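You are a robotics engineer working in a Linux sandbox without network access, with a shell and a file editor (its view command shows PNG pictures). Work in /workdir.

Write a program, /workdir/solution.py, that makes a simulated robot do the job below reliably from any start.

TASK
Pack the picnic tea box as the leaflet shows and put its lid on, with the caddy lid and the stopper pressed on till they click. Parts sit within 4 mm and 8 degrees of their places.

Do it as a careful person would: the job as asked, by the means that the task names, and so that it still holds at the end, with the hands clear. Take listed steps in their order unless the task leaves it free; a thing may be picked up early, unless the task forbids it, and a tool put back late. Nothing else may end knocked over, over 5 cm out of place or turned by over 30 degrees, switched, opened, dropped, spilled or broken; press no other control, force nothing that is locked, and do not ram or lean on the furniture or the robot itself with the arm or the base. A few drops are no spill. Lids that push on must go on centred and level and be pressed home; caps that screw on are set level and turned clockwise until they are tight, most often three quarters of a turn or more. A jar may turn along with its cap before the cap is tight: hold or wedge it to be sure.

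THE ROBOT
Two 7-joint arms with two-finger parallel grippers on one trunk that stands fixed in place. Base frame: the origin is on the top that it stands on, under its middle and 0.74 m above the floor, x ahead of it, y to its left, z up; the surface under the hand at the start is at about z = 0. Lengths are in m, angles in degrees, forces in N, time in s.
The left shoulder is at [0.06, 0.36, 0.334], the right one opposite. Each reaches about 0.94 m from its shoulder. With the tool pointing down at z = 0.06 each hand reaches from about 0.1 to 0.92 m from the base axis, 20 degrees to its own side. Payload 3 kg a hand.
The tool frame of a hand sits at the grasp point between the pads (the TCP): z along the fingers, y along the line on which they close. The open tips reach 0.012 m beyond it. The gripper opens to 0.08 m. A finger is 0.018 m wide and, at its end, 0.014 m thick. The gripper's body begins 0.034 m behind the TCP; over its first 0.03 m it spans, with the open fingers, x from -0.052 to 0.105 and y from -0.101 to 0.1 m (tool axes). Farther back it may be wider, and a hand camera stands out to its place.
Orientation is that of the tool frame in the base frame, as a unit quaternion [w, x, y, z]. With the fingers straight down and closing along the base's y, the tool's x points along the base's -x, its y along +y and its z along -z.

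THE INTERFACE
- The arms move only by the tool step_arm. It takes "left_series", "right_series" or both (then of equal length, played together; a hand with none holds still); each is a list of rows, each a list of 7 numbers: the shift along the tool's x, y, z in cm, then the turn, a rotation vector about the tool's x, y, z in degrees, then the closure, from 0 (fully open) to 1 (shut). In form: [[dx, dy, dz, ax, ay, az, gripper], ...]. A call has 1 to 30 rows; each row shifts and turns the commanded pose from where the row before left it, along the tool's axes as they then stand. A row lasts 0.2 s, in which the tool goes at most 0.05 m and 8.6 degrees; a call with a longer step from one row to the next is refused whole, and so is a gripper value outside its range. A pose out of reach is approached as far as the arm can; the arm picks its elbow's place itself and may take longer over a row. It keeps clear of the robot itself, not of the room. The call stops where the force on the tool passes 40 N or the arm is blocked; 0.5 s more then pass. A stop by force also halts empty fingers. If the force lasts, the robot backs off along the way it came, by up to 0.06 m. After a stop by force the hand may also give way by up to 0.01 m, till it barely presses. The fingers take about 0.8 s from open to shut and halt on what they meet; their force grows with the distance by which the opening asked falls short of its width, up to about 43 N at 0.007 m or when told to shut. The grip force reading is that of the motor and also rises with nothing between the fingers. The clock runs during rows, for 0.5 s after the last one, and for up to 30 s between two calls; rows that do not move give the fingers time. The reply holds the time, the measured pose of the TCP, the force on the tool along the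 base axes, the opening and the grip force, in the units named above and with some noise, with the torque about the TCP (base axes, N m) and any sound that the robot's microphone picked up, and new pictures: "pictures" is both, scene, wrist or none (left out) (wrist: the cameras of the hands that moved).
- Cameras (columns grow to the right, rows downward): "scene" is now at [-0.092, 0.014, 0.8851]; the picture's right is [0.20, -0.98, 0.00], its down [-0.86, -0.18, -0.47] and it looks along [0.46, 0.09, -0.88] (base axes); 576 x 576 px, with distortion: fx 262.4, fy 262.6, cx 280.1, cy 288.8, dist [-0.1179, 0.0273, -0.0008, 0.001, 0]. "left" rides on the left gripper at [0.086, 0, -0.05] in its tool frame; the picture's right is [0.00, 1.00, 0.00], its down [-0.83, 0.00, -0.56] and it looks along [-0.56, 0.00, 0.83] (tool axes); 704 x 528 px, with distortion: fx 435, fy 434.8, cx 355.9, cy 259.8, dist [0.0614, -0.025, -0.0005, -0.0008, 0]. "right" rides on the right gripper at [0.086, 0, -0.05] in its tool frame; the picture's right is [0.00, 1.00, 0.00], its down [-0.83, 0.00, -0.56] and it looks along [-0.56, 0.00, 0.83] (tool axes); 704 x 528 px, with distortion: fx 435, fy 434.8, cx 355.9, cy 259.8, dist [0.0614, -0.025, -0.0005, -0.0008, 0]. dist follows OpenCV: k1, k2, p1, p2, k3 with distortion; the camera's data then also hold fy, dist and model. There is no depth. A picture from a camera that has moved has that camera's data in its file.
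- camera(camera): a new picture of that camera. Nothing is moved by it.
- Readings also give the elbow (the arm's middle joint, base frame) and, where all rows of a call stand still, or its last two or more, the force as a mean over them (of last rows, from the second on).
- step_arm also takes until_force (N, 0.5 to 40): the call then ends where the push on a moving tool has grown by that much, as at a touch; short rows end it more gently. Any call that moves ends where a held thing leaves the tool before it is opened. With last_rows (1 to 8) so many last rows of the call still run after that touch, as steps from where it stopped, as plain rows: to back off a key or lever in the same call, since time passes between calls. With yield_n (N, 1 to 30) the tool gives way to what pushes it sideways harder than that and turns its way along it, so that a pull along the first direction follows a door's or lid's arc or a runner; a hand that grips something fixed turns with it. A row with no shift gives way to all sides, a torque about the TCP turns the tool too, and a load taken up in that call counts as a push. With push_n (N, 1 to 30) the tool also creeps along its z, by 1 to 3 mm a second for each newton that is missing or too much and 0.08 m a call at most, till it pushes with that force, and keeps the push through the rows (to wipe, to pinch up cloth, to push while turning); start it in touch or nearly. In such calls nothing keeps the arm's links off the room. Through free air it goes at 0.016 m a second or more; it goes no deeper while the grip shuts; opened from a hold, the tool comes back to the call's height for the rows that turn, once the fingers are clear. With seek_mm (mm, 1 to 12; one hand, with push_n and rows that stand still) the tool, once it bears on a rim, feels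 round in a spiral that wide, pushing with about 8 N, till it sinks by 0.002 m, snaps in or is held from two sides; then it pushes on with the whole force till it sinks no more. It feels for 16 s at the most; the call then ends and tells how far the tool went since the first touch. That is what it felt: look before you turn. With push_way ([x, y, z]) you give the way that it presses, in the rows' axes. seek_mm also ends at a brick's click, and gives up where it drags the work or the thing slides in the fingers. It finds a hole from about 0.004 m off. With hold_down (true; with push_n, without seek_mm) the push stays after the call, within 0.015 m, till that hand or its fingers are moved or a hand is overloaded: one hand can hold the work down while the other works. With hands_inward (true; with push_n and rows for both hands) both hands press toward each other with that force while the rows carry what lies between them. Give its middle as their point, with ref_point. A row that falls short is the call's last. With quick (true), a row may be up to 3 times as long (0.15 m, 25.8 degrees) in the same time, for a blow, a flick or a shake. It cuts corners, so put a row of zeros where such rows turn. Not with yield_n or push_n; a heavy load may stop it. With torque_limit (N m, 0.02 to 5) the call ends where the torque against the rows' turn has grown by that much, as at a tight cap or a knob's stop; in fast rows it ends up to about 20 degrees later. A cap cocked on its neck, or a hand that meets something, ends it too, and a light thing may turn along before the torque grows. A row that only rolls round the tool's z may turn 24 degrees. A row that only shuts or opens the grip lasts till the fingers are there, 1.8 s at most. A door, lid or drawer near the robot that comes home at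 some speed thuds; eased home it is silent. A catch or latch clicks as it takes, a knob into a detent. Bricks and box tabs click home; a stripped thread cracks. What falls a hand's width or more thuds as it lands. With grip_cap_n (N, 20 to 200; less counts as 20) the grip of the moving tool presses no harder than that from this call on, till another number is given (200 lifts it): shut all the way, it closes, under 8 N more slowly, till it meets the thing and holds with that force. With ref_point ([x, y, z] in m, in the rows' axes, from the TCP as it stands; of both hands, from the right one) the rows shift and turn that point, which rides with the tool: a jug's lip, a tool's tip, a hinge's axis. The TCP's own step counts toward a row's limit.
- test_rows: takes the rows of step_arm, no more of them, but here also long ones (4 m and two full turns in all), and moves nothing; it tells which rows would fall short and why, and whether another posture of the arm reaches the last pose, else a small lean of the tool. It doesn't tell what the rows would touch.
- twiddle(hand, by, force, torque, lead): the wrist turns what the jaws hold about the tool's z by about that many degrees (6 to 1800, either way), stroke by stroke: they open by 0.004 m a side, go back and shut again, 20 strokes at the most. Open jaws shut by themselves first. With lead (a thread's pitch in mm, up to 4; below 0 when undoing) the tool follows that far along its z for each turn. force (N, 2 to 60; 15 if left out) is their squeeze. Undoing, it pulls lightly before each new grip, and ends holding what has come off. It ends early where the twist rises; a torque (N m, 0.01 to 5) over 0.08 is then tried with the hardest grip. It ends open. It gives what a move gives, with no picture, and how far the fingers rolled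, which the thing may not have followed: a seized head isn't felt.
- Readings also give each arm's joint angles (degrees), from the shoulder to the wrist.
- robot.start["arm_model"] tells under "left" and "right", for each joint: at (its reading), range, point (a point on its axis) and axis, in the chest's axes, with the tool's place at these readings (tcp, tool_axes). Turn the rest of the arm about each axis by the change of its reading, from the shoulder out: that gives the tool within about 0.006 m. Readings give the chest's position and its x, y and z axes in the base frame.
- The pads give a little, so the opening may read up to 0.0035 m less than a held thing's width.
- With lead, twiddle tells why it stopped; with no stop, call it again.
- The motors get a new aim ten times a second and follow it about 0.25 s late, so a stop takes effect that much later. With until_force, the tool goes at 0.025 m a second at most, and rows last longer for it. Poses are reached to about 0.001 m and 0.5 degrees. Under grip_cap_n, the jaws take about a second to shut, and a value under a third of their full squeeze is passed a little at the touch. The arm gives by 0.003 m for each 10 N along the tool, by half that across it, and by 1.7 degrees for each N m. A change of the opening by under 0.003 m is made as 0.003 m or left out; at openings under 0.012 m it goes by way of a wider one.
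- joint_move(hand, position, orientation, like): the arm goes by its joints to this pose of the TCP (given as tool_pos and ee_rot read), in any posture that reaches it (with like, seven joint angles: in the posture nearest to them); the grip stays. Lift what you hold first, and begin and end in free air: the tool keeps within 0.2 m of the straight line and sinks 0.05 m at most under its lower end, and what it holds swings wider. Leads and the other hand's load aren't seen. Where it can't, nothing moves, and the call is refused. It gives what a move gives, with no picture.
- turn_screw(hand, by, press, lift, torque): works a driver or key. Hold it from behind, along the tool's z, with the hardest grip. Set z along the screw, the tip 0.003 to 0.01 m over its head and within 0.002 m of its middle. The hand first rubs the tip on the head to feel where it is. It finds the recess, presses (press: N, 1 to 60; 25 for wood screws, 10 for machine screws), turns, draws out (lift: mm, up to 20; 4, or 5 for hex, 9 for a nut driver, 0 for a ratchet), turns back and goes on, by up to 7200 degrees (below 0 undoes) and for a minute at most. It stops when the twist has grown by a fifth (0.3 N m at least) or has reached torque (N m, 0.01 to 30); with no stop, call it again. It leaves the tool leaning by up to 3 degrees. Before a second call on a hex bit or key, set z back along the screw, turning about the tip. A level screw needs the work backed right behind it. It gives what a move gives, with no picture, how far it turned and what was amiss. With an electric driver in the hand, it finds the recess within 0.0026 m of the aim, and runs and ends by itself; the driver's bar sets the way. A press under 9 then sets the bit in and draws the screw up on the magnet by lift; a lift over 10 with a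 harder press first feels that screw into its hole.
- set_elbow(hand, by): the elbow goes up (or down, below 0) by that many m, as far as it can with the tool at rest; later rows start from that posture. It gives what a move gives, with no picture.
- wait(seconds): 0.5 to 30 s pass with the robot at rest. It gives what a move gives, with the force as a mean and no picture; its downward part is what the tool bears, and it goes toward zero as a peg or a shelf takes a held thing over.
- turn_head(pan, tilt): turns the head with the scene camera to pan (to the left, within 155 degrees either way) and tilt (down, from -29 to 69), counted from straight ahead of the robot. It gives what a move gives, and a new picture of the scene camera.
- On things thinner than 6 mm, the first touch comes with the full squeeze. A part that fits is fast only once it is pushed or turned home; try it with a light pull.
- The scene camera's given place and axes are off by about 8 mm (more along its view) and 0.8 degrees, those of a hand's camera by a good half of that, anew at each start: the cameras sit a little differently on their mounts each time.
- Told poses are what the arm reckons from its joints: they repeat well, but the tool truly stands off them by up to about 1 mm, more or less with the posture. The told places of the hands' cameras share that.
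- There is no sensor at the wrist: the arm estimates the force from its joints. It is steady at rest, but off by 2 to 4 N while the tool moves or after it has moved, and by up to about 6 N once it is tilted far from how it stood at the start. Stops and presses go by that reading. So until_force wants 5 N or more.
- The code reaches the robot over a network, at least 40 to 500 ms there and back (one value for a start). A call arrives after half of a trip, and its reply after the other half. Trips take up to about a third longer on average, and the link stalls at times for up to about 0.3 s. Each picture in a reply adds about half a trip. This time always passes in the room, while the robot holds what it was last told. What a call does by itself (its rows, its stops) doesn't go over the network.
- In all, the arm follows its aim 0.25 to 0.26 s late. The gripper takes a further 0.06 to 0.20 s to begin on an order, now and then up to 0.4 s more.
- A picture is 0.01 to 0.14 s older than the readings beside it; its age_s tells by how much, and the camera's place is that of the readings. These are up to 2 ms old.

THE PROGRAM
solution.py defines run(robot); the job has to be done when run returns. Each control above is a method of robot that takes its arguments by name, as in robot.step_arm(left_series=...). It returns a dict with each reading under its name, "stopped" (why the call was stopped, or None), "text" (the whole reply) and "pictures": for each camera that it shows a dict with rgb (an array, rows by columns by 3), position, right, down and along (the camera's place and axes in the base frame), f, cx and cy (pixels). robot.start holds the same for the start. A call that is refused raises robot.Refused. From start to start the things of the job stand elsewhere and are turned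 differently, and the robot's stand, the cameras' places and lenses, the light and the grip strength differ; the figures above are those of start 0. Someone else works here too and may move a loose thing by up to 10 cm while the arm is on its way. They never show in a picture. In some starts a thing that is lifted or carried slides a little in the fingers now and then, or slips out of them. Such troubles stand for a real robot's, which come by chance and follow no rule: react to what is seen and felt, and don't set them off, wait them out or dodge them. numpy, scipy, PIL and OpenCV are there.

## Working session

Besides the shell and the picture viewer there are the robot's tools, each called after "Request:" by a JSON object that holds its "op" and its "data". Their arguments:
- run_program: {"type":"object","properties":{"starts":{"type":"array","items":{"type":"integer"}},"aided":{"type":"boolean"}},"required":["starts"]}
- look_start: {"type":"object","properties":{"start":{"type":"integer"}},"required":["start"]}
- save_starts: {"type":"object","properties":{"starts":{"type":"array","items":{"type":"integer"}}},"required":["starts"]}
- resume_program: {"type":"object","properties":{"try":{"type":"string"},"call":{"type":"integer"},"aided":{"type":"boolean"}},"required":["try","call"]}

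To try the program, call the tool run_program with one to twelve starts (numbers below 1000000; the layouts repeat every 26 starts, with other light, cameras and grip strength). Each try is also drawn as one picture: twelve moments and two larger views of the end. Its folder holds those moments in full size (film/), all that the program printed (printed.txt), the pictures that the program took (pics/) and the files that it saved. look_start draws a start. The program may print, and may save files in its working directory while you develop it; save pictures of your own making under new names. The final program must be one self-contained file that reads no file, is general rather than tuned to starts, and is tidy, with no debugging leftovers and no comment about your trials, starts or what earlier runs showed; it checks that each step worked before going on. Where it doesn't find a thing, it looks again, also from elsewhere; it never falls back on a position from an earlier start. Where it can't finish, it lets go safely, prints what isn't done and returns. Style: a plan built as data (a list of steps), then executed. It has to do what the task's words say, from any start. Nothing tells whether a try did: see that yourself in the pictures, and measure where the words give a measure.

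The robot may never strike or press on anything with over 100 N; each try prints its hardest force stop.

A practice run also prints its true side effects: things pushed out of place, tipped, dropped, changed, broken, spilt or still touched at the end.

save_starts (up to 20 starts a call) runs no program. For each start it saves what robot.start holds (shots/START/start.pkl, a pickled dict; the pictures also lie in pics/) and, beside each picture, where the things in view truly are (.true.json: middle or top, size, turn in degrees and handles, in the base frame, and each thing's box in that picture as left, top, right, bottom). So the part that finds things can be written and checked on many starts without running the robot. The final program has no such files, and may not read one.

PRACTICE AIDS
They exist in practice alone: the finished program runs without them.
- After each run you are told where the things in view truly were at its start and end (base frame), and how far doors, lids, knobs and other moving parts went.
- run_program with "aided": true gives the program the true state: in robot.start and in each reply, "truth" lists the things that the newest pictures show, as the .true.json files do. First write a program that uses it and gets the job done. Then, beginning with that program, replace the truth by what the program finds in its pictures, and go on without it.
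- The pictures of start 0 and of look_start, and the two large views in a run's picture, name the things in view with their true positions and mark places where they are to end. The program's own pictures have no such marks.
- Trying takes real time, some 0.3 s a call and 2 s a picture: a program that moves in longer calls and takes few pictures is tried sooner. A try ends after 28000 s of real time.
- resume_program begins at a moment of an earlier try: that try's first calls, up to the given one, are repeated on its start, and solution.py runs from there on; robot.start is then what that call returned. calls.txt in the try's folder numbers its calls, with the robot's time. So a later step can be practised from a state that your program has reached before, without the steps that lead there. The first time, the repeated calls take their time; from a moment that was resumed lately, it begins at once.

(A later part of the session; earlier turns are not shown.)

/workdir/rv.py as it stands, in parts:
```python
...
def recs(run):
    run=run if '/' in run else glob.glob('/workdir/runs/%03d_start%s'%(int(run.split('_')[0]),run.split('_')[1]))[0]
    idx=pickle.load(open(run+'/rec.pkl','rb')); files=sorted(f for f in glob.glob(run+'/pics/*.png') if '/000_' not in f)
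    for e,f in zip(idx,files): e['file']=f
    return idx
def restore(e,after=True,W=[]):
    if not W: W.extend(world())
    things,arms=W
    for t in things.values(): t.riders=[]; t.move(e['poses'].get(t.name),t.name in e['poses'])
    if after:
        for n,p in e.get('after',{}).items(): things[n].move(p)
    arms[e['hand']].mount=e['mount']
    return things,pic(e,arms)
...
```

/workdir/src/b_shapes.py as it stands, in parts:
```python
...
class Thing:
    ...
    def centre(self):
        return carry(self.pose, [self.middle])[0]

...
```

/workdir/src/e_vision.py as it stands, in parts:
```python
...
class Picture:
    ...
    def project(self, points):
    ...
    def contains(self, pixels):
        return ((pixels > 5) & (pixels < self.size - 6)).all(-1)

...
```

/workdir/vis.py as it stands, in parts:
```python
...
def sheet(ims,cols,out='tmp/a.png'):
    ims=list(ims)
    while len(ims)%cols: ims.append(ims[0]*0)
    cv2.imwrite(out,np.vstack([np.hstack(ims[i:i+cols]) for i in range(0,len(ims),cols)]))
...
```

```bash
cd /workdir; ./lg 13_10 'STEP caddy' 'STEP caddy lid' 190 | cut -c1-170| head -120
```

```text
=== STEP caddy 74 183s
 plan caddy ('right', 'lean 0', 'score 10.1', tips=29, along=0.0, aside=0.0, cant=0.0, yaw=0.0, lying=False, cost=0.0), None) 1s
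80 201s r 1 p [485.4 -368. 200.1] F [0.2 1.3 -0.9] w 56.0 g 0 
82 pic caddy True 0.93/173 mv [-0.2 -0.2] err [-0.1 -0.1 0. ] tilt 0.0/0
83 204s r 7 p [486.1 -368.7 73.8] F [-0.2 1.5 -0.4] w 56.0 g 0 
85 pic still caddy True 0.84/149
86 207s r 7 uf8 p [486.7 -368.1 40.7] F [0.9 0.8 0.3] w 56.0 g 0 
87 210s r 1 p [486.7 -368.1 40.7] F [0.9 0.9 0.6] w 44.4 g 42 
88 211s r 3 p [486.5 -368. 52.1] F [0.1 1.9 -0.8] w 44.4 g 42 
89 212s r 8 p [486.6 -367.8 143.1] F [-0.8 1. -0.3] w 8.8 g 0 STOP r5: the held thing left the tool; the commanded pose is now the measured one 
!!! SETBACK Setback('the right hand fell short')
90 214s r 3 p [486.8 -367.7 200.4] F [-0.9 0. -0.7] w 0.0 g 30 
!!! SETBACK Lost('the caddy slipped out of the fingers')
94 pic accept caddy 1.55 err [-0.5 -0.3 0.2] tilt 90.0/90
97 pic accept caddy 1.66 err [0.5 -0.1 0.2] tilt 90.0/90
=== STEP caddy 97 224s
 plan caddy None 2s
 plan caddy ('right', 'lean 60', 'score 5.9', tips=12, along=24, aside=0.0, cant=0.0, yaw=0.0, lying=True, cost=0.0), None) 2s
100 235s r 1 p [463.7 -401. 200.1] F [0.7 3.7 -2.4] w 59.6 g 0 
102 pic caddy True 0.75/90 mv [-1.2 -0.8] err [-0.6 -0.9 0.2] tilt 90.0/90
103 238s r 7 p [462.7 -401.3 76.2] F [0.5 2.3 -1.2] w 59.6 g 0 
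105 pic still caddy True 0.87/60
106 242s r 11 uf8 p [462.4 -401.3 25.1] F [0.9 1.9 -1.9] w 59.6 g 0 
107 244s r 1 p [462.3 -401.8 25.5] F [0.8 2.3 -2.1] w 43.9 g 42 
108 245s r 3 p [462.5 -401.8 37.7] F [0.2 2.1 -3.6] w 43.9 g 42 
109 247s r 9 p [462.9 -401.4 199.5] F [0.3 2.3 -2.2] w 43.9 g 42 
114 256s r 1 p [380.7 367.9 200.6] F [-1.4 1.4 -0.1] w 43.9 g 42 
115 262s r 30 uf8 p [380.3 368.9 67.2] F [-0.5 0.2 0.5] w 7.0 g 0 STOP r27: the held thing left the tool; the commanded pose is now the measured one 
 LOWER caddy [0.8 0.3 43.5]
 release caddy z 43.5 in box [-11.6 491.5 43.5]
116 263s r 1 p [380.5 368.8 67.2] F [-0.5 0.2 0.6] w 59.8 g 0 
117 264s r 5 p [380.6 368.7 87.4] F [-0.4 1.2 0.8] w 59.8 g 0 
118 266s r 6 p [379.7 369.1 200.1] F [-0.1 0.8 -0.9] w 59.8 g 0 
=== STEP caddy 118 266s
 plan caddy ('right', 'lean 0', 'score 9.8', tips=29, along=0.0, aside=0.0, cant=0.0, yaw=0.0, lying=False, cost=0.0), None) 1s
120 270s r 1 p [380.1 370.1 200.1] F [0.8 0.8 -0.5] w 55.8 g 0 
122 pic caddy False 0.00/173 mv [0. 0.] err [-44. 77. 0.] tilt 0.0/180
!!! SETBACK Lost('the caddy is not where it was')
131 pic accept caddy 1.36 err [4. -3.3 1.2] tilt 90.0/180
134 pic accept caddy 1.17 err [4.1 -5.4 1.2] tilt 90.0/180
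=== STEP caddy 134 295s
 plan caddy None 3s
 plan caddy None 3s
 plan caddy ('left', 'lean 0', 'score 11.7', tips=12, along=24, aside=0.0, cant=0.0, yaw=0.0, lying=True, cost=0.0), None) 2s
136 309s l 1 p [429.2 285.7 199.8] F [-0.9 0.9 -0.4] w 59.6 g 0 
138 pic caddy True 0.35/99 mv [-0.7 1.2] err [3.4 -4.2 1.2] tilt 90.0/180
139 312s l 7 p [428.2 286.9 76.3] F [-0.8 -0.2 1.3] w 59.6 g 0 
141 pic still caddy True 0.39/96
142 316s l 11 uf8 p [429.4 287.3 23.8] F [-0.7 -0.2 0.6] w 59.6 g 0 
143 318s l 1 p [429.3 287.4 23.9] F [-0.7 -0.2 0.7] w 44.4 g 42 
144 319s l 3 p [428.9 287.5 35.6] F [-1. 0.2 0. ] w 44.4 g 42 
145 321s l 9 p [429.3 287.3 200.3] F [-0.5 0.1 -1.3] w 44.3 g 42 
148 326s l 1 p [407.7 -320.4 199.9] F [-1.4 0.7 -0.5] w 44.3 g 42 
149 333s l 30 uf8 p [406.9 -319.7 53.3] F [-0.8 1.1 -0.3] w 44.3 g 42 
150 334s l 3 uf8 p [408.2 -320.4 38.5] F [-0.9 0. -0.1] w 44.3 g 42 
151 338s l 14 uf6 p [408.3 -319.9 24.1] F [-0.6 -0.9 -0.6] w 44.3 g 42 STOP r14: touch 
 LOWER caddy [-0.3 -0.1 -0.8]
 release caddy z 23.5 in box [1.1 -201. 23.5]
152 339s l 1 p [408.2 -319.9 23.9] F [-0.2 -1.2 -0.1] w 60.2 g 0 
153 340s l 4 p [408.5 -320.2 43.3] F [-0.2 1.6 -0.5] w 60.2 g 0 
154 342s l 8 p [407.6 -318.8 201. ] F [-0.8 0.6 -0.5] w 60.2 g 0 
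=== STEP caddy 154 342s
 plan caddy None 3s
 plan caddy ('left', 'lean 30', 'score 8.4', tips=12, along=24, aside=0.0, cant=0.0, yaw=0.0, lying=True, cost=0.0), None) 2s
157 pic159 356s l 1 p [408.1 -320.3 199.8] F [-0.7 -0.7 -0.1] w 60.2 g 0 
 caddy False 0.15/135 mv [0. 0.] err [-6. 0. 1.2] tilt 90.0/180
!!! SETBACK Lost('the caddy is not where it was')
167 pic accept caddy 1.33 err [3.2 6.2 1.2] tilt 90.0/180
170 pic accept caddy 1.23 err [2.6 4. 1.2] tilt 90.0/180
=== STEP caddy 170 380s
 plan caddy None 3s
 plan caddy ('left', 'lean 30', 'score 8.3', tips=12, along=24, aside=0.0, cant=0.0, yaw=0.0, lying=True, cost=0.0), None) 3s
178 pic180 409s l 1 p [419.2 -313.8 200.4] F [0.2 1.4 -0.4] w 60.2 g 0 
 caddy True 0.51/135 mv [-1.8 -1.5] err [0.8 2.5 1.2] tilt 90.0/180
181 411s l 7 p [418.1 -317.2 76.4] F [-0.4 1.1 1. ] w 60.2 g 0 
183 pic still caddy False 0.09/150
184 415s l 7 p [417.3 -316.8 199.5] F [-0.2 1.4 -1.5] w 60.2 g 0 
187 pic189 420s l 1 p [419.4 -314.3 200.2] F [-0.8 0.4 -0.5] w 60.2 g 0 
 caddy True 0.52/137 mv [-0.2 0.2] err [0.6 2.6 1.2] tilt 90.0/180
190 422s l 7 p [417.4 -315.8 76.4] F [0.7 1. 0.9] w 60.2 g 0 
191 425s l 10 uf8 p [418. -316.2 27. ] F [-0.5 1. 0.3] w 60.2 g 0 
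192 426s l 1 p [417.2 -315.9 26.6] F [0.1 0. 0.4] w 44.8 g 42 
193 428s l 4 p [417.7 -316.1 38.2] F [-0.5 0.6 -0.8] w 44.8 g 42 
194 430s l 9 p [417.9 -315.8 200.5] F [0.1 1. -0.3] w 44.8 g 42 
198 438s l 1 p [383.5 369.4 199.7] F [1.7 -0.3 -1.4] w 44.8 g 42 
199 445s l 30 uf8 p [383.7 369.5 55.1] F [1.2 0.1 -1.1] w 44.8 g 42 
200 446s l 4 uf8 p [383.9 370.3 38.3] F [1.4 -0.5 -0.9] w 44.8 g 42 
201 449s l 14 uf6 p [384.3 370.2 27.4] F [1.6 -0.2 0.5] w 44.8 g 42 STOP r11: touch 
 LOWER caddy [-0.5 -0.2 3.7]
 release caddy z 3.7 in box [-10.5 491. 3.7]
202 450s l 1 p [384.2 370.1 27.3] F [1.1 -0.2 -0.6] w 59.8 g 0 
203 451s l 4 p [383.9 370. 47. ] F [2.2 -0.6 -0.5] w 59.8 g 0 
204 453s l 8 p [384.3 369.5 200. ] F [1.5 -0.3 -1.4] w 59.8 g 0 
=== STEP caddy 204 453s
 plan caddy ('right', 'lean 0', 'score 9.6', tips=29, along=0.0, aside=0.0, cant=0.0, yaw=0.0, lying=False, cost=0.0), None) 1s
212 471s r 1 p [380.2 370.1 199.9] F [-1.5 1.4 -0.7] w 55.8 g 0 
214 pic caddy False 0.26/171 mv [0. 0.] err [1. -8. 0.] tilt 0.0/90
!!! SETBACK Lost('the caddy is not where it was')
223 pic accept caddy 1.60 err [0.1 -0.1 1.2] tilt 90.0/90
226 pic accept caddy 1.60 err [-0.2 0.2 1.2] tilt 90.0/90
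=== STEP caddy 226 498s
 plan caddy None 2s
 plan caddy None 2s
 plan caddy ('left', 'lean 0', 'score 11.2', tips=12, along=24, aside=0.0, cant=0.0, yaw=0.0, lying=True, cost=0.0), None) 1s
228 507s l 1 p [377. 378.3 199.6] F [0.1 -0.4 -0.7] w 59.8 g 0 
230 pic caddy True 0.87/135 mv [0.8 -0.4] err [0.6 -0.2 1.2] tilt 90.0/90
231 510s l 7 p [378. 377.4 76.7] F [-0.3 -0.4 0.1] w 59.8 g 0 
233 pic still caddy True 0.72/146
234 514s l 11 uf8 p [377.8 377.4 24.3] F [0.1 0.8 0.7] w 59.8 g 0 
235 516s l 1 p [377.8 377.3 24.3] F [0.1 0.7 0.8] w 43.7 g 42 
236 517s l 3 p [377.8 377. 36.2] F [-0.5 0.2 -0.8] w 43.7 g 42 
237 520s l 9 p [377.7 377.4 200.5] F [-0.6 0.1 -2.7] w 43.7 g 42 
240 526s l 1 p [409.5 -319.2 199.7] F [-1.5 0.5 -1.6] w 43.7 g 42 
241 530s l 30 uf8 p [409.9 -319.4 127.4] F [-1.2 0.1 0.1] w 21.1 g 0 STOP r15: the held thing left the tool; the commanded pose is now the measured one heard: thud 
 LOWER caddy [-103.2 -0.3 -1.2]
 release caddy z 126.4 in box [-11. -220.3 126.4]
242 531s l 1 p [409.9 -319.5 127.2] F [-1.5 1.2 0. ] w 59.6 g 0 
243 532s l 4 p [409.7 -319.9 147.9] F [-0.8 -0.3 -1.5] w 59.6 g 0 
244 534s l 3 p [410. -319.6 200.2] F [-0.2 0.1 -1.7] w 59.6 g 0 
=== STEP caddy 244 534s
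```

```bash
cd /workdir; grep -H "left the tool" runs/01[0-3]*/log.txt | sed -e 's/  */ /g' -e 's/runs.//' -e 's/.log.txt//' | cut -c1-150; ./lg 13_13 'STEP stopper' 'no hand' 170 | sed -n '1,200p' | grep -vE "uf(14|22|30)" | cut -c1-150 | awk 'NR>8' | grep -E "STEP|SETBACK|pic|STOP|LOWER|INSERT|accept|release|stopper" | head -60
```

```text
012_start1:644 1366s step r 9 p [ 513.4 -440.5 96.6] F [0.5 0.4 0.2] w 0.0 g 22 STOP stopped in row 4 (right hand): the held thing left the tool; the 
012_start5:254 476s join r 0 p [ 284.3 -518.9 202.7] F [-0.8 0.9 0.5] w 0.0 g 34 STOP stopped (right hand): the held thing left the tool; the commande
013_start10:89 212s step r 8 p [ 486.6 -367.8 143.1] F [-0.8 1. -0.3] w 8.8 g 0 STOP stopped in row 5 (right hand): the held thing left the tool; the 
013_start10:115 262s step r 30 {'until_force': 8} p [380.3 368.9 67.2] F [-0.5 0.2 0.5] w 7.0 g 0 STOP stopped in row 27 (right hand): the held thing 
013_start10:241 530s step l 30 {'until_force': 8} p [ 409.9 -319.4 127.4] F [-1.2 0.1 0.1] w 21.1 g 0 STOP stopped in row 15 (left hand): the held thi
013_start10:282 606s step r 3 p [379.8 371.3 55.2] F [-0.4 1.4 -0.4] w 0.0 g 33 STOP stopped in row 3 (right hand): the held thing left the tool; the 
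013_start10:549 1104s step r 8 p [510.9 276. 188.6] F [ 1.2 1.4 -1.5] w 0.0 g 32 STOP stopped in row 8 (right hand): the held thing left the tool; the
013_start13:407 819s step r 8 p [ 363.8 -597.9 154.6] F [-0.8 -0.9 -0.2] w 0.0 g 22 STOP stopped in row 6 (right hand): the held thing left the tool; 
013_start6:213 463s step r 29 {'until_force': 8} p [ 371.4 -294. 170.9] F [2.7 0.4 2.1] w 0.0 g 21 STOP stopped in row 6 (right hand): the held thing 
243 506s r 14 uf6 p [560.1 -619.7 12.6] F [-0.7 0.3 1.5] w 15.4 g 28 STOP r13: touch 
 LOWER stopper [1.2 0. -0.1]
 release stopper z 7.3 in box [-432.6 -137. 7.3]
=== STEP stopper 246 510s
 plan stopper ('right', 'lean 24', 'score 8.1', tips=1.5, along=24, aside=0.0, cant=0.0, yaw=0.0, lying=True, cost=0.0), None) 2s
249 pic stand True 0.98/161 mv [-0.6 -0.4] 
252 pic254 523s r 1 p [555.4 -627.9 199.8] F [-0.5 0.9 -0.1] w 29.4 g 0 
 stopper False 0.11/105 mv [0. 0.] err [1. -18. -0.5] tilt 90.0/90
!!! SETBACK Lost('the stopper is not where it was')
258 pic accept stopper 1.62 err [-1.6 -0.4 -0.5] tilt 90.0/90
262 pic accept stopper 1.52 err [0.2 -0.4 -0.5] tilt 90.0/90
=== STEP stopper 262 536s
 plan stopper ('right', 'lean 24', 'score 8.2', tips=1.5, along=24, aside=0.0, cant=0.0, yaw=0.0, lying=True, cost=0.0), None) 2s
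265 pic stand True 0.98/162 mv [0. 0.6] 
268 pic270 550s r 1 p [560.6 -611.6 199.9] F [-1.1 0.4 1. ] w 29.4 g 0 
 stopper True 0.88/105 mv [-0. 1.] err [0.2 0.6 -0.5] tilt 90.0/90
273 pic still stopper False 0.59/72
277 pic279 561s r 1 p [560.6 -611.5 199.5] F [-0.7 -0.5 0.9] w 29.4 g 0 
 stopper True 0.87/105 mv [0.3 -0.5] err [0.4 0.1 -0.5] tilt 90.0/90
288 586s r 21 uf6 p [371.1 -598.2 31.2] F [-2.9 -0.4 3.2] w 15.9 g 28 STOP r20: touch 
 LOWER stopper [0.1 -0.3 -0.3]
 INSERT stopper stand True [0.1 -0.3 -0.3]
 release stopper z 6.7 in box [-417.9 64.8 6.7]
=== STEP stopper 291 590s
 plan stopper ('right', 'lean 0', 'score 9.8', tips=13, along=0.0, aside=0.0, cant=0.0, yaw=0.0, lying=False, cost=0.0), None) 1s
296 pic stand True 0.96/84 mv [0.1 -0.1] 
299 pic still stand True 0.94/77
307 pic box True 0.83/266 mv [-0.2 0.3] err [0.3 1. 0. ] tilt 0.0/0 dyaw -0.3
310 622s r 22 uf6 p [453.6 -117.4 78.1] F [-1.2 0.4 1.7] w 15.9 g 28 STOP r21: touch 
 LOWER stopper [-0.5 0.4 0.9]
 INSERT stopper flask False [-0.9 0.7 -1.4]
316 pic box True 0.83/266 mv [0.2 -0.1] err [-0.4 0.8 0. ] tilt 0.0/0 dyaw -0.3
319 645s r 21 uf6 p [454.4 -116.4 75.8] F [-1.3 -0.4 2.7] w 15.9 g 28 STOP r20: touch 
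 LOWER stopper [-0.6 1. -1.4]
 INSERT stopper flask False [-0.8 1.5 -1.6]
325 pic box True 0.84/268 mv [0.2 0.2] err [-0.3 1. 0. ] tilt 0.0/0 dyaw -0.4
328 668s r 22 uf6 p [454.9 -116. 75.8] F [-1.6 -1. 2.4] w 15.9 g 28 STOP r22: touch 
 LOWER stopper [-0.2 0.5 -1.4]
 INSERT stopper flask False [-1. 1. -1.5]
!!! SETBACK Setback('the stopper does not go into its place')
337 692s r 14 uf6 p [365.7 -594.9 30.7] F [-1.1 0. 1.6] w 15.9 g 28 STOP r14: touch 
 LOWER stopper [-0.1 -0.5 -1. ]
 release stopper z 6.0 in box [-418.4 64.4 6. ]
=== STEP stopper 340 696s
 plan stopper ('right', 'lean 0', 'score 9.8', tips=13, along=0.0, aside=0.0, cant=0.0, yaw=0.0, lying=False, cost=0.0), None) 1s
344 pic stopper True 0.51/43 mv [-0.2 -0.7] err [-0.9 -1.1 -0.5] tilt 0.0/0
347 pic still stopper True 0.17/81
354 pic box True 0.80/266 mv [0.3 0.4] err [0. 0.4 0. ] tilt 0.0/0 dyaw -0.3
357 724s r 21 uf6 p [455.6 -116. 78. ] F [0. -1.2 2.5] w 15.9 g 28 STOP r20: touch 
 LOWER stopper [0.2 1.1 1. ]
 INSERT stopper flask False [0.3 1.4 -1.5]
364 pic box True 0.85/261 mv [-0.1 -0.1] err [-0.1 0.3 0. ] tilt 0.0/0 dyaw -0.4
367 747s r 22 uf6 p [454.2 -115.7 76. ] F [-1.1 -1. 2. ] w 15.9 g 28 STOP r22: touch 
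 LOWER stopper [0.1 0.4 -1. ]
 INSERT stopper flask False [-0. 0.5 -1.2]
374 pic box True 0.81/266 mv [0. 0.6] err [-0.1 0.9 0. ] tilt 0.0/0 dyaw -0.4
377 770s r 21 uf6 p [454.1 -115. 75.9] F [-1.5 -0.8 3. ] w 15.9 g 28 STOP r21: touch 
 LOWER stopper [-0.3 0.6 -1.1]
 INSERT stopper flask False [-0.9 1. -1.2]
!!! SETBACK Setback('the stopper does not go into its place')
```

```bash
cd /workdir; ./lg 13_10 'STEP stopper' 'STEP scoop' 170 | cut -c1-150 | grep -E "STEP|SETBACK|pic|STOP|LOWER|INSERT|accept|release|stopper|tray| w 1[0-9]" | head -70
```

```text
=== STEP stopper 446 908s
 plan stopper ('right', 'lean 24', 'score 6.5', tips=1.5, along=24, aside=0.0, cant=0.0, yaw=0.0, lying=True, cost=0.0), None) 2s
454 pic stand True 0.98/164 mv [0.2 -0.2] 
457 pic460 933s r 1 p [487.5 -508.9 199.6] F [2. 2.2 -0.8] w 28.7 g 0 
 stopper True 0.94/108 mv [-0.1 -0.3] err [-0.3 -0.2 -0.5] tilt 90.0/90
463 pic still stopper True 0.66/73
465 940s r 1 p [487. -508.1 15.1] F [0.5 3. -0.1] w 15.6 g 42 
466 941s r 4 p [487.2 -508.7 26.8] F [0.9 2. -1.3] w 15.6 g 42 
467 944s r 9 p [487. -509.2 200.1] F [1.2 1.9 -0.2] w 15.6 g 42 
470 948s r 1 p [370.5 -498.1 200.2] F [-1.5 -0.4 1.1] w 15.7 g 42 
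471 955s r 29 uf8 p [369.8 -497.9 56.8] F [-2.3 0.5 -0.4] w 15.6 g 42 
472 957s r 21 uf6 p [370.8 -498.5 48.3] F [-1.7 -0.3 0.6] w 15.6 g 42 STOP r9: touch 
 LOWER stopper [-0.4 0.4 17.3]
473 964s r 30 uf16 p [371.6 -498.6 47.9] F [0.1 0. 6.7] w 15.5 g 42 
474 965s r 15 uf6 p [371.5 -498.6 48.1] F [0.2 0. 1.4] w 15.5 g 42 STOP r3: touch 
475 971s r 30 uf16 p [371.9 -498.9 46.8] F [2.3 0.5 7.7] w 15.4 g 42 
476 973s r 14 uf6 p [371.7 -499. 47. ] F [0. 0. 3.5] w 15.4 g 42 STOP r3: touch 
 INSERT stopper stand False [-1.3 0.3 16.1]
477 975s r 8 p [369.8 -497.8 199.2] F [-2.6 0.7 0. ] w 15.4 g 42 
!!! SETBACK Setback('the stopper does not go into its place')
480 980s r 1 p [486.9 -508.6 199.6] F [2.4 2.6 -1.6] w 15.4 g 42 
481 986s r 30 uf8 p [487.3 -508.1 51.3] F [1.1 1.6 -1.1] w 15.4 g 42 
482 988s r 5 uf8 p [487.3 -509. 30.2] F [1.9 1.4 -2.3] w 15.4 g 42 
483 990s r 14 uf6 p [486.6 -508. 17.1] F [1.2 2.4 -1.3] w 15.4 g 42 STOP r11: touch 
 LOWER stopper [-2. -0.2 0.6]
 release stopper z 10.5 in box [65.7 -406.8 10.5]
=== STEP stopper 486 995s
 plan stopper ('right', 'lean 24', 'score 6.6', tips=1.5, along=24, aside=0.0, cant=0.0, yaw=0.0, lying=True, cost=0.0), None) 3s
490 pic stand True 0.98/126 mv [-0.2 -0.3] 
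493 pic496 1010s r 1 p [486.5 -508.9 200.5] F [1.7 2.3 -0.7] w 29.4 g 0 
 stopper True 0.94/106 mv [0.3 -2.6] err [-0. 0.3 -0.5] tilt 90.0/90
499 pic still stopper True 0.59/73
501 1017s r 1 p [486.5 -511.7 16.1] F [0.2 1.6 -0.3] w 15.4 g 42 
502 1018s r 3 p [486.7 -510.8 27.9] F [0.7 1.6 -1.1] w 15.4 g 42 
503 1022s r 9 p [486.3 -510.5 199.9] F [1.1 1.3 -0.6] w 15.4 g 42 
506 1027s r 1 p [371.3 -498.3 199.8] F [-2.3 0.2 0. ] w 15.4 g 42 
507 1034s r 29 uf8 p [372.5 -499.1 57.2] F [-2.1 1.2 2. ] w 15.4 g 42 
508 1038s r 21 uf6 p [371.2 -498.2 31.5] F [-2.2 0.5 1.2] w 15.4 g 42 STOP r20: touch 
 LOWER stopper [0.6 -0.5 0.4]
 INSERT stopper stand True [0.6 -0.5 0.4]
 release stopper z 7.4 in box [-71.9 -370.1 7.4]
=== STEP stopper 511 1043s
 plan stopper ('right', 'lean 0', 'score 9.3', tips=13, along=0.0, aside=0.0, cant=0.0, yaw=0.0, lying=False, cost=0.0), None) 1s
515 pic stand True 0.92/77 mv [-0.1 0.4] 
518 pic still stand True 0.80/71
520 1054s r 1 p [365. -495.1 31.1] F [0.3 2.4 0. ] w 15.6 g 42 
521 1055s r 3 p [364.6 -494.7 42.9] F [-0.3 1.2 -1.1] w 15.6 g 42 
522 1058s r 8 p [364.1 -494. 200. ] F [0.4 1.2 -1.2] w 15.6 g 42 
525 pic box True 0.82/235 mv [-0.2 -0.2] err [-0.6 -0.5 0. ] tilt 0.0/0 dyaw 0.6
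526 1063s r 1 p [479.2 -146.9 200.1] F [0.6 2.9 -1.1] w 15.6 g 42 
527 1068s r 20 uf8 p [479.3 -147.2 102.2] F [0.5 1.7 0.7] w 15.6 g 42 
528 1072s r 21 uf6 p [479.3 -146.6 77. ] F [1.4 1.8 0.6] w 15.6 g 42 STOP r20: touch 
 LOWER stopper [-0.9 -0.1 0.4]
529 1075s r 8 uf14 p [479.6 -146.8 76.9] F [0.5 3.2 1.2] w 15.6 g 42 STOP r8: touch 
530 1078s r 10 uf22 p [479.4 -146.5 75.7] F [-0.1 1.4 1.3] w 15.6 g 42 STOP r10: touch heard: snap 
 INSERT stopper flask True [-1. 0. -0.9]
531 1078s r 1 uf8 p [478.9 -147.5 75.8] F [0.2 2. -0.4] w 15.6 g 42 
 release stopper z 51.7 in box [57.9 -29. 51.7]
=== STEP tray 534 1082s
 plan tray ('right', 'lean 0', 'score 11.9', tips=21, along=0.0, aside=66.5, cant=0.0, yaw=0.0, lying=False, cost=0.0), None) 1s
537 pic box True 0.78/399 mv [0. 0.4] err [-0.6 -0. 0. ] tilt 0.0/0 dyaw 0.6
542 pic tray True 0.88/420 mv [0.1 0.2] err [-0.8 0.1 0. ] tilt 0.0/0 dyaw 0.1
545 pic still tray True 0.80/239
549 1104s r 8 p [510.9 276. 188.6] F [1.2 1.4 -1.5] w 0.0 g 32 STOP r8: the held thing left the tool; the commanded pose is now the measured one 
!!! SETBACK Lost('the tray slipped out of the fingers')
550 1105s r 1 p [510.9 275.9 188.3] F [0.3 1.4 -1.1] w 12.0 g 0 
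551 1106s r 1 p [511. 275.6 200.4] F [0. 1.7 -0.6] w 12.0 g 0 
561 pic accept tray 1.26 err [-1.1 -0.7 0. ] tilt 0.0/0 dyaw -0.3
565 pic accept tray 1.56 err [0. -0.4 0. ] tilt 0.0/0 dyaw -0.3
=== STEP tray 565 1135s
```

```bash
cd /workdir; ./lg 13_13 '^407' 'END' 170 | grep -E "pic|SETB" | head -12; python - <<'E'
from rv import *
ims=[]
for run,lo in (('13_13',407),('13_6',213)):
    R=[e for e in recs(run) if e['n']>lo]
    k=0
    for e in R:
        things,p=restore(e); st=things['stand']
        if p.contains(p.project(st.centre[None]))[0] and k<4:
            uv=p.project(st.centre[None])[0]; d=np.linalg.norm(p.eye-st.centre); half=0.06*435/d
            im=(255*(p.shot['rgb']/255.)**0.8).astype(np.uint8)[...,::-1]; z=380/2/half
            im=cv2.warpAffine(im,np.array([[z,0,-(uv[0]-half)*z],[0,z,-(uv[1]-half)*z]]),(380,380),flags=cv2.INTER_CUBIC)
            cv2.putText(im,'%s %d d=%.2f'%(run,e['n'],d),(5,20),0,0.6,(0,255,255),2); ims.append(im); k+=1
sheet(ims,4)
E
```

```text
!!! SETBACK Lost('the stopper slipped out of the fingers')
413 pic accept stopper 1.31 err [-314.9 155.4 -17.5] tilt 90.0/91
!!! SETBACK Lost('no hand can get at the stopper')
416 pic accept stopper 0.77 err [-256.2 -261.2 -17.5] tilt 90.0/91
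419 pic422 pic428 pic431 pic accept stopper 1.29 err [-319.7 872.2 -17.5] tilt 90.0/91
!!! SETBACK Lost('no hand can get at the stopper')
434 pic accept stopper 1.08 err [-334.4 597.7 -17.5] tilt 90.0/91
438 pic accept stopper 0.60 err [-302.2 638.3 -17.5] tilt 90.0/91
446 pic449 pic455 pic458 pic accept stopper 1.31 err [-321.7 1044.1 -17.5] tilt 90.0/91
!!! SETBACK Lost('no hand can get at the stopper')
461 pic accept stopper 1.06 err [-311.1 1159.4 -17.5] tilt 90.0/91
465 pic accept stopper 0.59 err [-309.4 1203.9 -17.5] tilt 90.0/91
```

View /workdir/tmp/a.png

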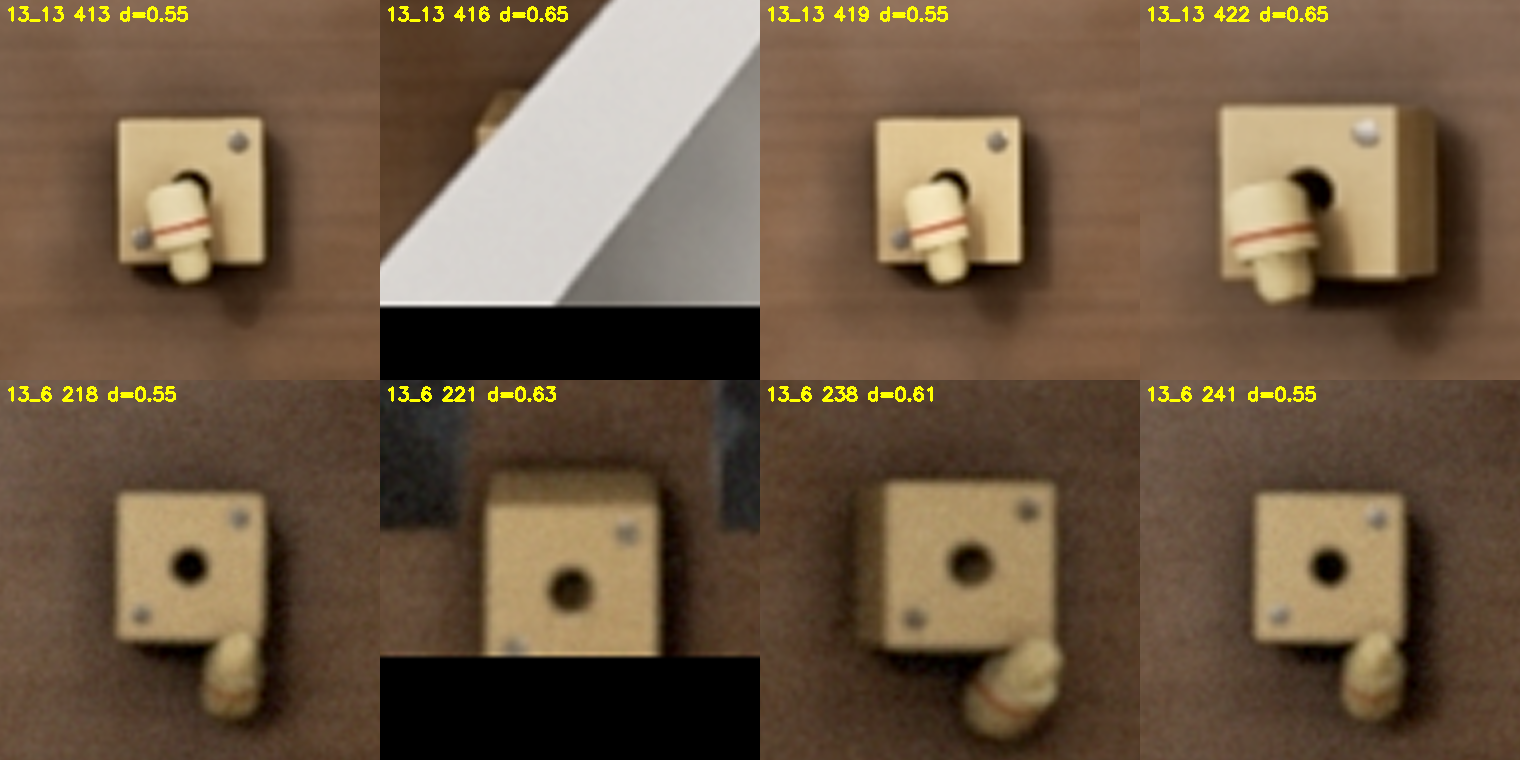

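```bash
cd /workdir; cat > ctx <<'E'
#!/bin/bash
# ctx RUN_START pattern before [after]
./lg $1 '.' '' ${5:-170} | grep -B$3 -A${4:-0} -E "$2"
E
chmod +x ctx; ./ctx 13_5 SETBACK 7 | head -60; echo; ./ctx 13_7 SETBACK 3 | head -50
```

```text
55 pic bowl True 0.90/161 mv [0.2 -0.5] err [0.2 0.2 0.3] tilt 0.0/0
56 162s l 6 p [298.7 -357.3 88.7] F [-0.6 -1.1 2.6] w 20.0 g 0 
58 pic still bowl True 0.67/98
59 166s l 7 uf8 p [299.6 -357.5 54.9] F [-0.6 -1.3 1.3] w 20.0 g 0 
60 167s l 1 p [300. -357.4 55.5] F [1.2 0.1 0.9] w 4.5 g 43 
61 168s l 3 p [299.7 -357.8 66.8] F [0. 1.1 -1.6] w 4.5 g 43 
62 169s l 7 p [299.5 -358.9 126.6] F [0.5 0.1 0.4] w 4.5 g 42 STOP r5: the arm was blocked (arm near the other arm); the commanded pose is now the measured one stops so f
!!! SETBACK Setback('the left hand fell short')
--
 release bowl z 1.5 in box [-57.3 -162.7 1.5]
68 183s l 1 p [300.1 -358.4 56.1] F [-1.6 0. 0.3] w 19.4 g 0 stops so far: 1 
69 184s l 4 p [299.8 -358.3 76.2] F [-1. 0.4 1.2] w 19.4 g 0 stops so far: 1 
70 186s l 7 p [299.5 -357.5 200.1] F [-0.1 0.3 0.7] w 19.4 g 0 stops so far: 1 
=== STEP bowl 70 186s
 plan bowl ('left', 'lean 2', 'score 10.5', tips=44.5, along=0.0, aside=46.8, cant=2, yaw=0.0, lying=False, cost=0.0), None) 2s
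71 joint_move REFUSED it found no way there; nothing moved
!!! SETBACK Setback('the left arm refused a move: it found no way there; nothing moved')
--
102 pic caddy True 0.96/182 mv [0. 0.3] err [0.2 0.3 0. ] tilt 0.0/0
103 246s r 7 p [479.3 -364.9 74.1] F [-0.9 -0.6 0. ] w 56.0 g 0 stops so far: 1 
105 pic still caddy False 0.00/149
106 249s r 7 p [479.5 -365.4 200.8] F [-0.9 -0.4 0.2] w 56.0 g 0 stops so far: 1 
107 250s join r 0 p [480.1 -364.3 200.3] F [-1.8 0. 0.5] w 56.0 g 0 stops so far: 1 
108 251s r 1 p [480.1 -364.4 200.3] F [-1.7 -0.1 0.6] w 56.0 g 0 stops so far: 1 
110 pic caddy False 0.00/183 mv [0. 0.] err [48.2 -75.7 0. ] tilt 0.0/0
!!! SETBACK Lost('the caddy is not where it was')
--
224 465s r 1 p [384. -133.8 86. ] F [-1.9 1.1 -0.1] w 28.6 g 0 stops so far: 1 
225 466s r 4 p [384.1 -133.3 105.8] F [-1.7 -0.2 -0.1] w 28.6 g 0 stops so far: 1 
226 468s r 5 p [383.8 -134.2 199.9] F [-1.1 -0.9 0.6] w 28.6 g 0 stops so far: 1 
227 469s join r 0 p [381.6 -116.8 199.9] F [-1.8 0.9 0.1] w 28.6 g 0 stops so far: 1 
229 pic box True 0.74/396 mv [0.3 -0.3] err [-0.3 -0.5 0. ] tilt 0.0/0 dyaw 0.0
 tube True 0.82/89 mv [-0.4 -0.2] err [-0.1 0.4 0.2] tilt 0.0/0
 EXAMINE whisk 0.73/116 xy 7.7 dz 2.4 seat err [0.9 -0.6 0.3] tilt 0.0/0
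!!! SETBACK Setback('the whisk does not sit properly')

 accept stopper 1.56 err [0.1 -0.6 -0.5] tilt 90.0/90 (old)
=== STEP bowl 45 105s
 plan bowl ('left', 'lean 2', 'score 9.7', tips=44.5, along=0.0, aside=46.8, cant=2, yaw=0.0, lying=False, cost=0.0), None) 3s
!!! SETBACK Setback('the left arm found no clear way')
=== STEP bowl 48 142s
 plan bowl ('left', 'lean 2', 'score 9.7', tips=44.5, along=0.0, aside=46.8, cant=2, yaw=0.0, lying=False, cost=0.0), None) 2s
!!! SETBACK Setback('the left arm found no clear way')
=== STEP bowl 48 142s
 plan bowl ('left', 'lean 2', 'score 9.4', tips=44.5, along=0.0, aside=46.8, cant=2, yaw=0.0, lying=False, cost=0.0), None) 2s
!!! SETBACK Setback('the left arm found no clear way')
=== STEP bowl 48 142s
 plan bowl ('left', 'lean 2', 'score 9.4', tips=44.5, along=0.0, aside=46.8, cant=2, yaw=0.0, lying=False, cost=0.0), None) 2s
!!! SETBACK Setback('the left arm found no clear way')
=== STEP bowl 48 142s
 plan bowl ('left', 'lean 2', 'score 9.4', tips=44.5, along=0.0, aside=46.8, cant=2, yaw=0.0, lying=False, cost=0.0), None) 2s
53 joint_move REFUSED it found no way there; nothing moved
!!! SETBACK Setback('the left arm refused a move: it found no way there; nothing moved')
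=== STEP bowl 53 164s
 plan bowl ('left', 'lean 2', 'score 9.4', tips=44.5, along=0.0, aside=46.8, cant=2, yaw=0.0, lying=False, cost=0.0), None) 3s
54 joint_move REFUSED it found no way there; nothing moved
!!! SETBACK Setback('the left arm refused a move: it found no way there; nothing moved')
--
90 239s r 7 p [541.6 -516. 200.2] F [-2.4 1.9 -0.8] w 55.9 g 0 
92 241s r 1 p [542.7 -516.5 200.1] F [-2.7 1.8 -0.3] w 55.9 g 0 
94 pic caddy False 0.00/177 mv [0. 0.] err [82. 35.7 0. ] tilt 0.0/0
!!! SETBACK Lost('the caddy is not where it was')
--
225 pic box True 0.82/316 mv [-0.4 -0. ] err [0.3 0.5 0. ] tilt 0.0/0 dyaw 0.0
 tube True 0.83/82 mv [0.2 0.1] err [0.7 0.2 0.2] tilt 0.0/0
 EXAMINE whisk 0.64/124 xy 6.7 dz 2.3 seat err [-0.3 1.2 0.3] tilt 0.0/0
!!! SETBACK Setback('the whisk does not sit properly')
```

```bash
cd /workdir; grep -h EXAMINE runs/013*/log.txt | sed -e 's/  */ /g' | awk '{print}' | sort -k2,2 -s | cut -c9-90 | awk '{k=$1; if($2=="case")k="scoop"; s[k]=s[k] " | " ($2=="case"? $3" "$5" "$7 : $2" "$4" "$6)} END{for(k in s) print k, s[k]}'; ./ctx 13_0 SETBACK 4 | head -30
```

```text
flask  | 0.94/135 2.4 0.3 | 0.90/142 2.8 0.9 | 0.82/148 2.0 0.5 | 0.91/142 0.9 1.0 | 0.86/143 0.7 0.3 | 0.90/148 1.9 0.3 | 0.91/147 1.1 0.4 | 0.94/147 1.6 0.6 | 0.90/144 1.2 0.8 | 0.91/145 2.8 1.0 | 0.86/146 1.4 1.1
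lid  | 0.96/236 3.8 0.6 | 0.85/200 1.9 0.4 | 0.96/196 1.2 0.4 | 0.92/260 2.1 0.7 | 0.97/240 1.0 0.3 | 0.88/212 8.8 0.4 | 0.95/237 2.6 0.7 | 0.90/270 1.3 0.5
tube  | 0.80/90 1.4 0.4 | 0.91/87 1.1 0.7 | 0.83/90 0.9 0.5 | 0.83/90 1.4 0.6 | 0.81/88 0.9 1.0 | 0.89/91 1.3 0.1 | 0.84/89 1.5 0.8 | 0.84/90 2.6 1.2 | 0.82/89 2.1 0.6 | 0.96/88 3.2 1.7 | 0.83/87 1.7 0.3
caddy  | 0.86/170 2.1 0.7 | 0.94/173 0.9 0.5 | 0.93/175 2.7 0.5 | 0.88/174 1.6 0.7 | 0.89/203 1.4 1.3 | 0.84/175 1.7 0.7 | 0.90/175 2.0 0.7 | 0.89/174 2.6 0.6 | 0.87/199 0.9 0.9 | 0.91/170 3.1 0.5 | 0.94/172 2.6 0.9
whisk  | 0.70/118 2.8 0.5 | 0.69/127 0.5 0.2 | 0.66/119 2.7 0.8 | 0.69/117 1.0 0.3 | 0.67/129 1.4 0.4 | 0.70/121 1.1 0.2 | 0.73/116 7.7 2.4 | 0.55/118 3.4 1.8 | 0.65/123 1.6 0.6 | 0.64/124 6.7 2.3 | 0.67/127 1.7 1.1 | 0.63/120 1.9 0.7 | 0.68/119 5.5 1.9 | 0.58/112 1.0 0.7
bowl  | 0.94/94 1.0 0.5 | 0.81/87 1.2 0.5 | 0.83/84 1.8 0.8 | 0.80/80 2.2 1.5 | 0.91/99 1.5 1.3 | 0.85/83 1.4 0.4 | 0.77/85 2.6 0.9 | 0.76/80 0.5 1.3 | 0.79/81 1.3 0.5 | 0.87/102 1.1 0.5 | 0.90/104 0.9 0.8
tray  | 0.83/530 1.2 0.7 | 0.80/521 1.1 0.8 | 0.82/520 1.3 0.4 | 0.83/532 0.9 1.5 | 0.86/527 0.7 0.2 | 0.80/552 1.1 0.5 | 0.79/527 1.1 0.6 | 0.81/544 1.0 0.7
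scoop  | 0.64/80 1.7 4.3 | 0.66/76 1.1 1.2 | 0.68/76 0.4 0.7 | 0.69/69 1.5 2.4 | 0.68/74 1.1 0.3 | 0.64/60 0.9 1.8 | 0.68/62 1.4 1.5 | 0.70/74 1.2 0.9
 flask True 0.95/134 mv [0.6 0.1] err [-0.9 0.2 0.1] tilt 0.0/0
=== STEP stopper 200 495s
 plan stopper ('left', 'lean 30', 'score 6.4', tips=1.5, along=24, aside=0.0, cant=0.0, yaw=0.0, lying=True, cost=0.0), None) 2s
204 pic stand True 0.98/148 mv [0.8 0.5] 
!!! SETBACK Setback('no hand can look at the stopper')
=== STEP stopper 204 508s
 plan stopper ('left', 'lean 30', 'score 6.3', tips=1.5, along=24, aside=0.0, cant=0.0, yaw=0.0, lying=True, cost=0.0), None) 3s
207 pic stand True 0.98/148 mv [-0. 0.2] 
!!! SETBACK Setback('no hand can look at the stopper')
=== STEP stopper 207 516s
 plan stopper ('left', 'lean 30', 'score 5.8', tips=1.5, along=24, aside=0.0, cant=0.0, yaw=0.0, lying=True, cost=0.0), None) 3s
210 pic stand True 0.98/148 mv [0. 0.] 
!!! SETBACK Setback('no hand can look at the stopper')
```

```bash
cd /workdir; export OMP_NUM_THREADS=1; (python t_plan.py 1 14 > tmp/o1 &) ; python t_plan.py 2 24 25; sleep 20; cat tmp/o1; cat t_why.py; cat data.py
```

```text
 2  | r2 | r0 | l0 | r0 | l0 | l0 | STOPPER!!!![0.5  0.09] | l0 | l0 | r0 | l30 24
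24  | r2 | l10 | l0 | r0 | l0 | l10 | r24 | r0 | l0 | r0 | l30 24
25  | l2 | l0 | r20 | r0 | r0 | MOVE0l20 r0 | r24 | r0 | l0 | l10 | l45 32
 1  | l2 | r0 | r0 | l0 | l0 | l0 | r24 | r10 | l0 | r0 | LID!!!![0.13 0.18] 40
14  | l2 | r10 | CADDY LID!!!![ 0.19 -0.29] | r0 | r0 | MOVE0r45 r0 | MOVE90r30 MOVE90r0 r24 | r0 | l0 | r0 | l0 44
import build,sys,time; G={}; exec(build.source(['dev_truth.py']),G); globals().update(G)
from fake import Fake
from data import *
np.set_printoptions(precision=2,suppress=True,linewidth=220)
STANDS=pickle.load(open('tmp/stands.pkl','rb'))
def setup(i,name):
    r=Fake(i,G); p=Packer(r); T=p.things; take_truth(T,r.start['truth'])
    if i<24:
        for e in load(RUNS[i])[:10][::-1]: take_truth(T,e['truth'])
        for n,pose in STANDS[i].items(): T[n].pose=pose
    else: T['stand'].pose=shift(0.4,-0.6)
    for step in PLAN[:6]+[PLAN[6].by_way_of]+PLAN[6:]:
        if step.part==name: return p,T[name],step
        T[step.part].pose=p.seat(step)
if __name__=='__main__':
  for a in sys.argv[1:]:
    name,ids=a.split(':')
    for i in map(int,ids.split(',')):
        p,part,step=setup(i,name); op=GRASPS[name].opening*MM; spins=part.spins if is_upright(part) else np.eye(4)[None]
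        line='%2d %s at %s yaw %d to %s'%(i,name,part.centre[:2],heading(part.pose[:3,0 if is_upright(part) else 2]),p.seat(step)[:2,3])
        for arm in p.arms:
            H=list(holds(part,(0,15,-15,30,-30,45,-45,60,-60) if is_upright(part) else (-52,-24,-20,0,20,24,52)))
            line+=' || %s pick %s put %s'%(arm.name[0],sorted({l for l,t in H if arm.approach(part.pose@spins@t,op,ignore=part)}),sorted({l for l,t in H if arm.approach(p.seat(step)@part.spins@t,op,ignore=part)}))
        print(line.replace(', ',','),flush=True)
import pickle,glob,cv2,numpy as np,json
def load(run):
    idx=pickle.load(open(run+'/index.pkl','rb')); files=sorted(f for f in glob.glob(run+'/pics/*.png') if '/000_' not in f)
    assert len(idx)==len(files)
    for e,f in zip(idx,files): e['file']=f
    return idx
def rgb(e): return cv2.imread(e['file'])[...,::-1].copy()
RUNS=sorted(glob.glob('/workdir/runs/00[89]_start*'),key=lambda r:int(r.split('start')[1]))
```

```bash
cd /workdir; python - <<'E'
import cv2,numpy as np
ims=[]
for i in (1,2,14):
    im=cv2.imread(f'shots/{i}/pics/'+[f for f in sorted(__import__('os').listdir(f'shots/{i}/pics')) if f.endswith('scene.png')][0])
    im=(255*(im/255.)**0.8).astype(np.uint8)[120:500,60:560]; ims.append(im)
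cv2.imwrite('tmp/a.png',np.hstack(ims))
E
```

```text
(no output)
```

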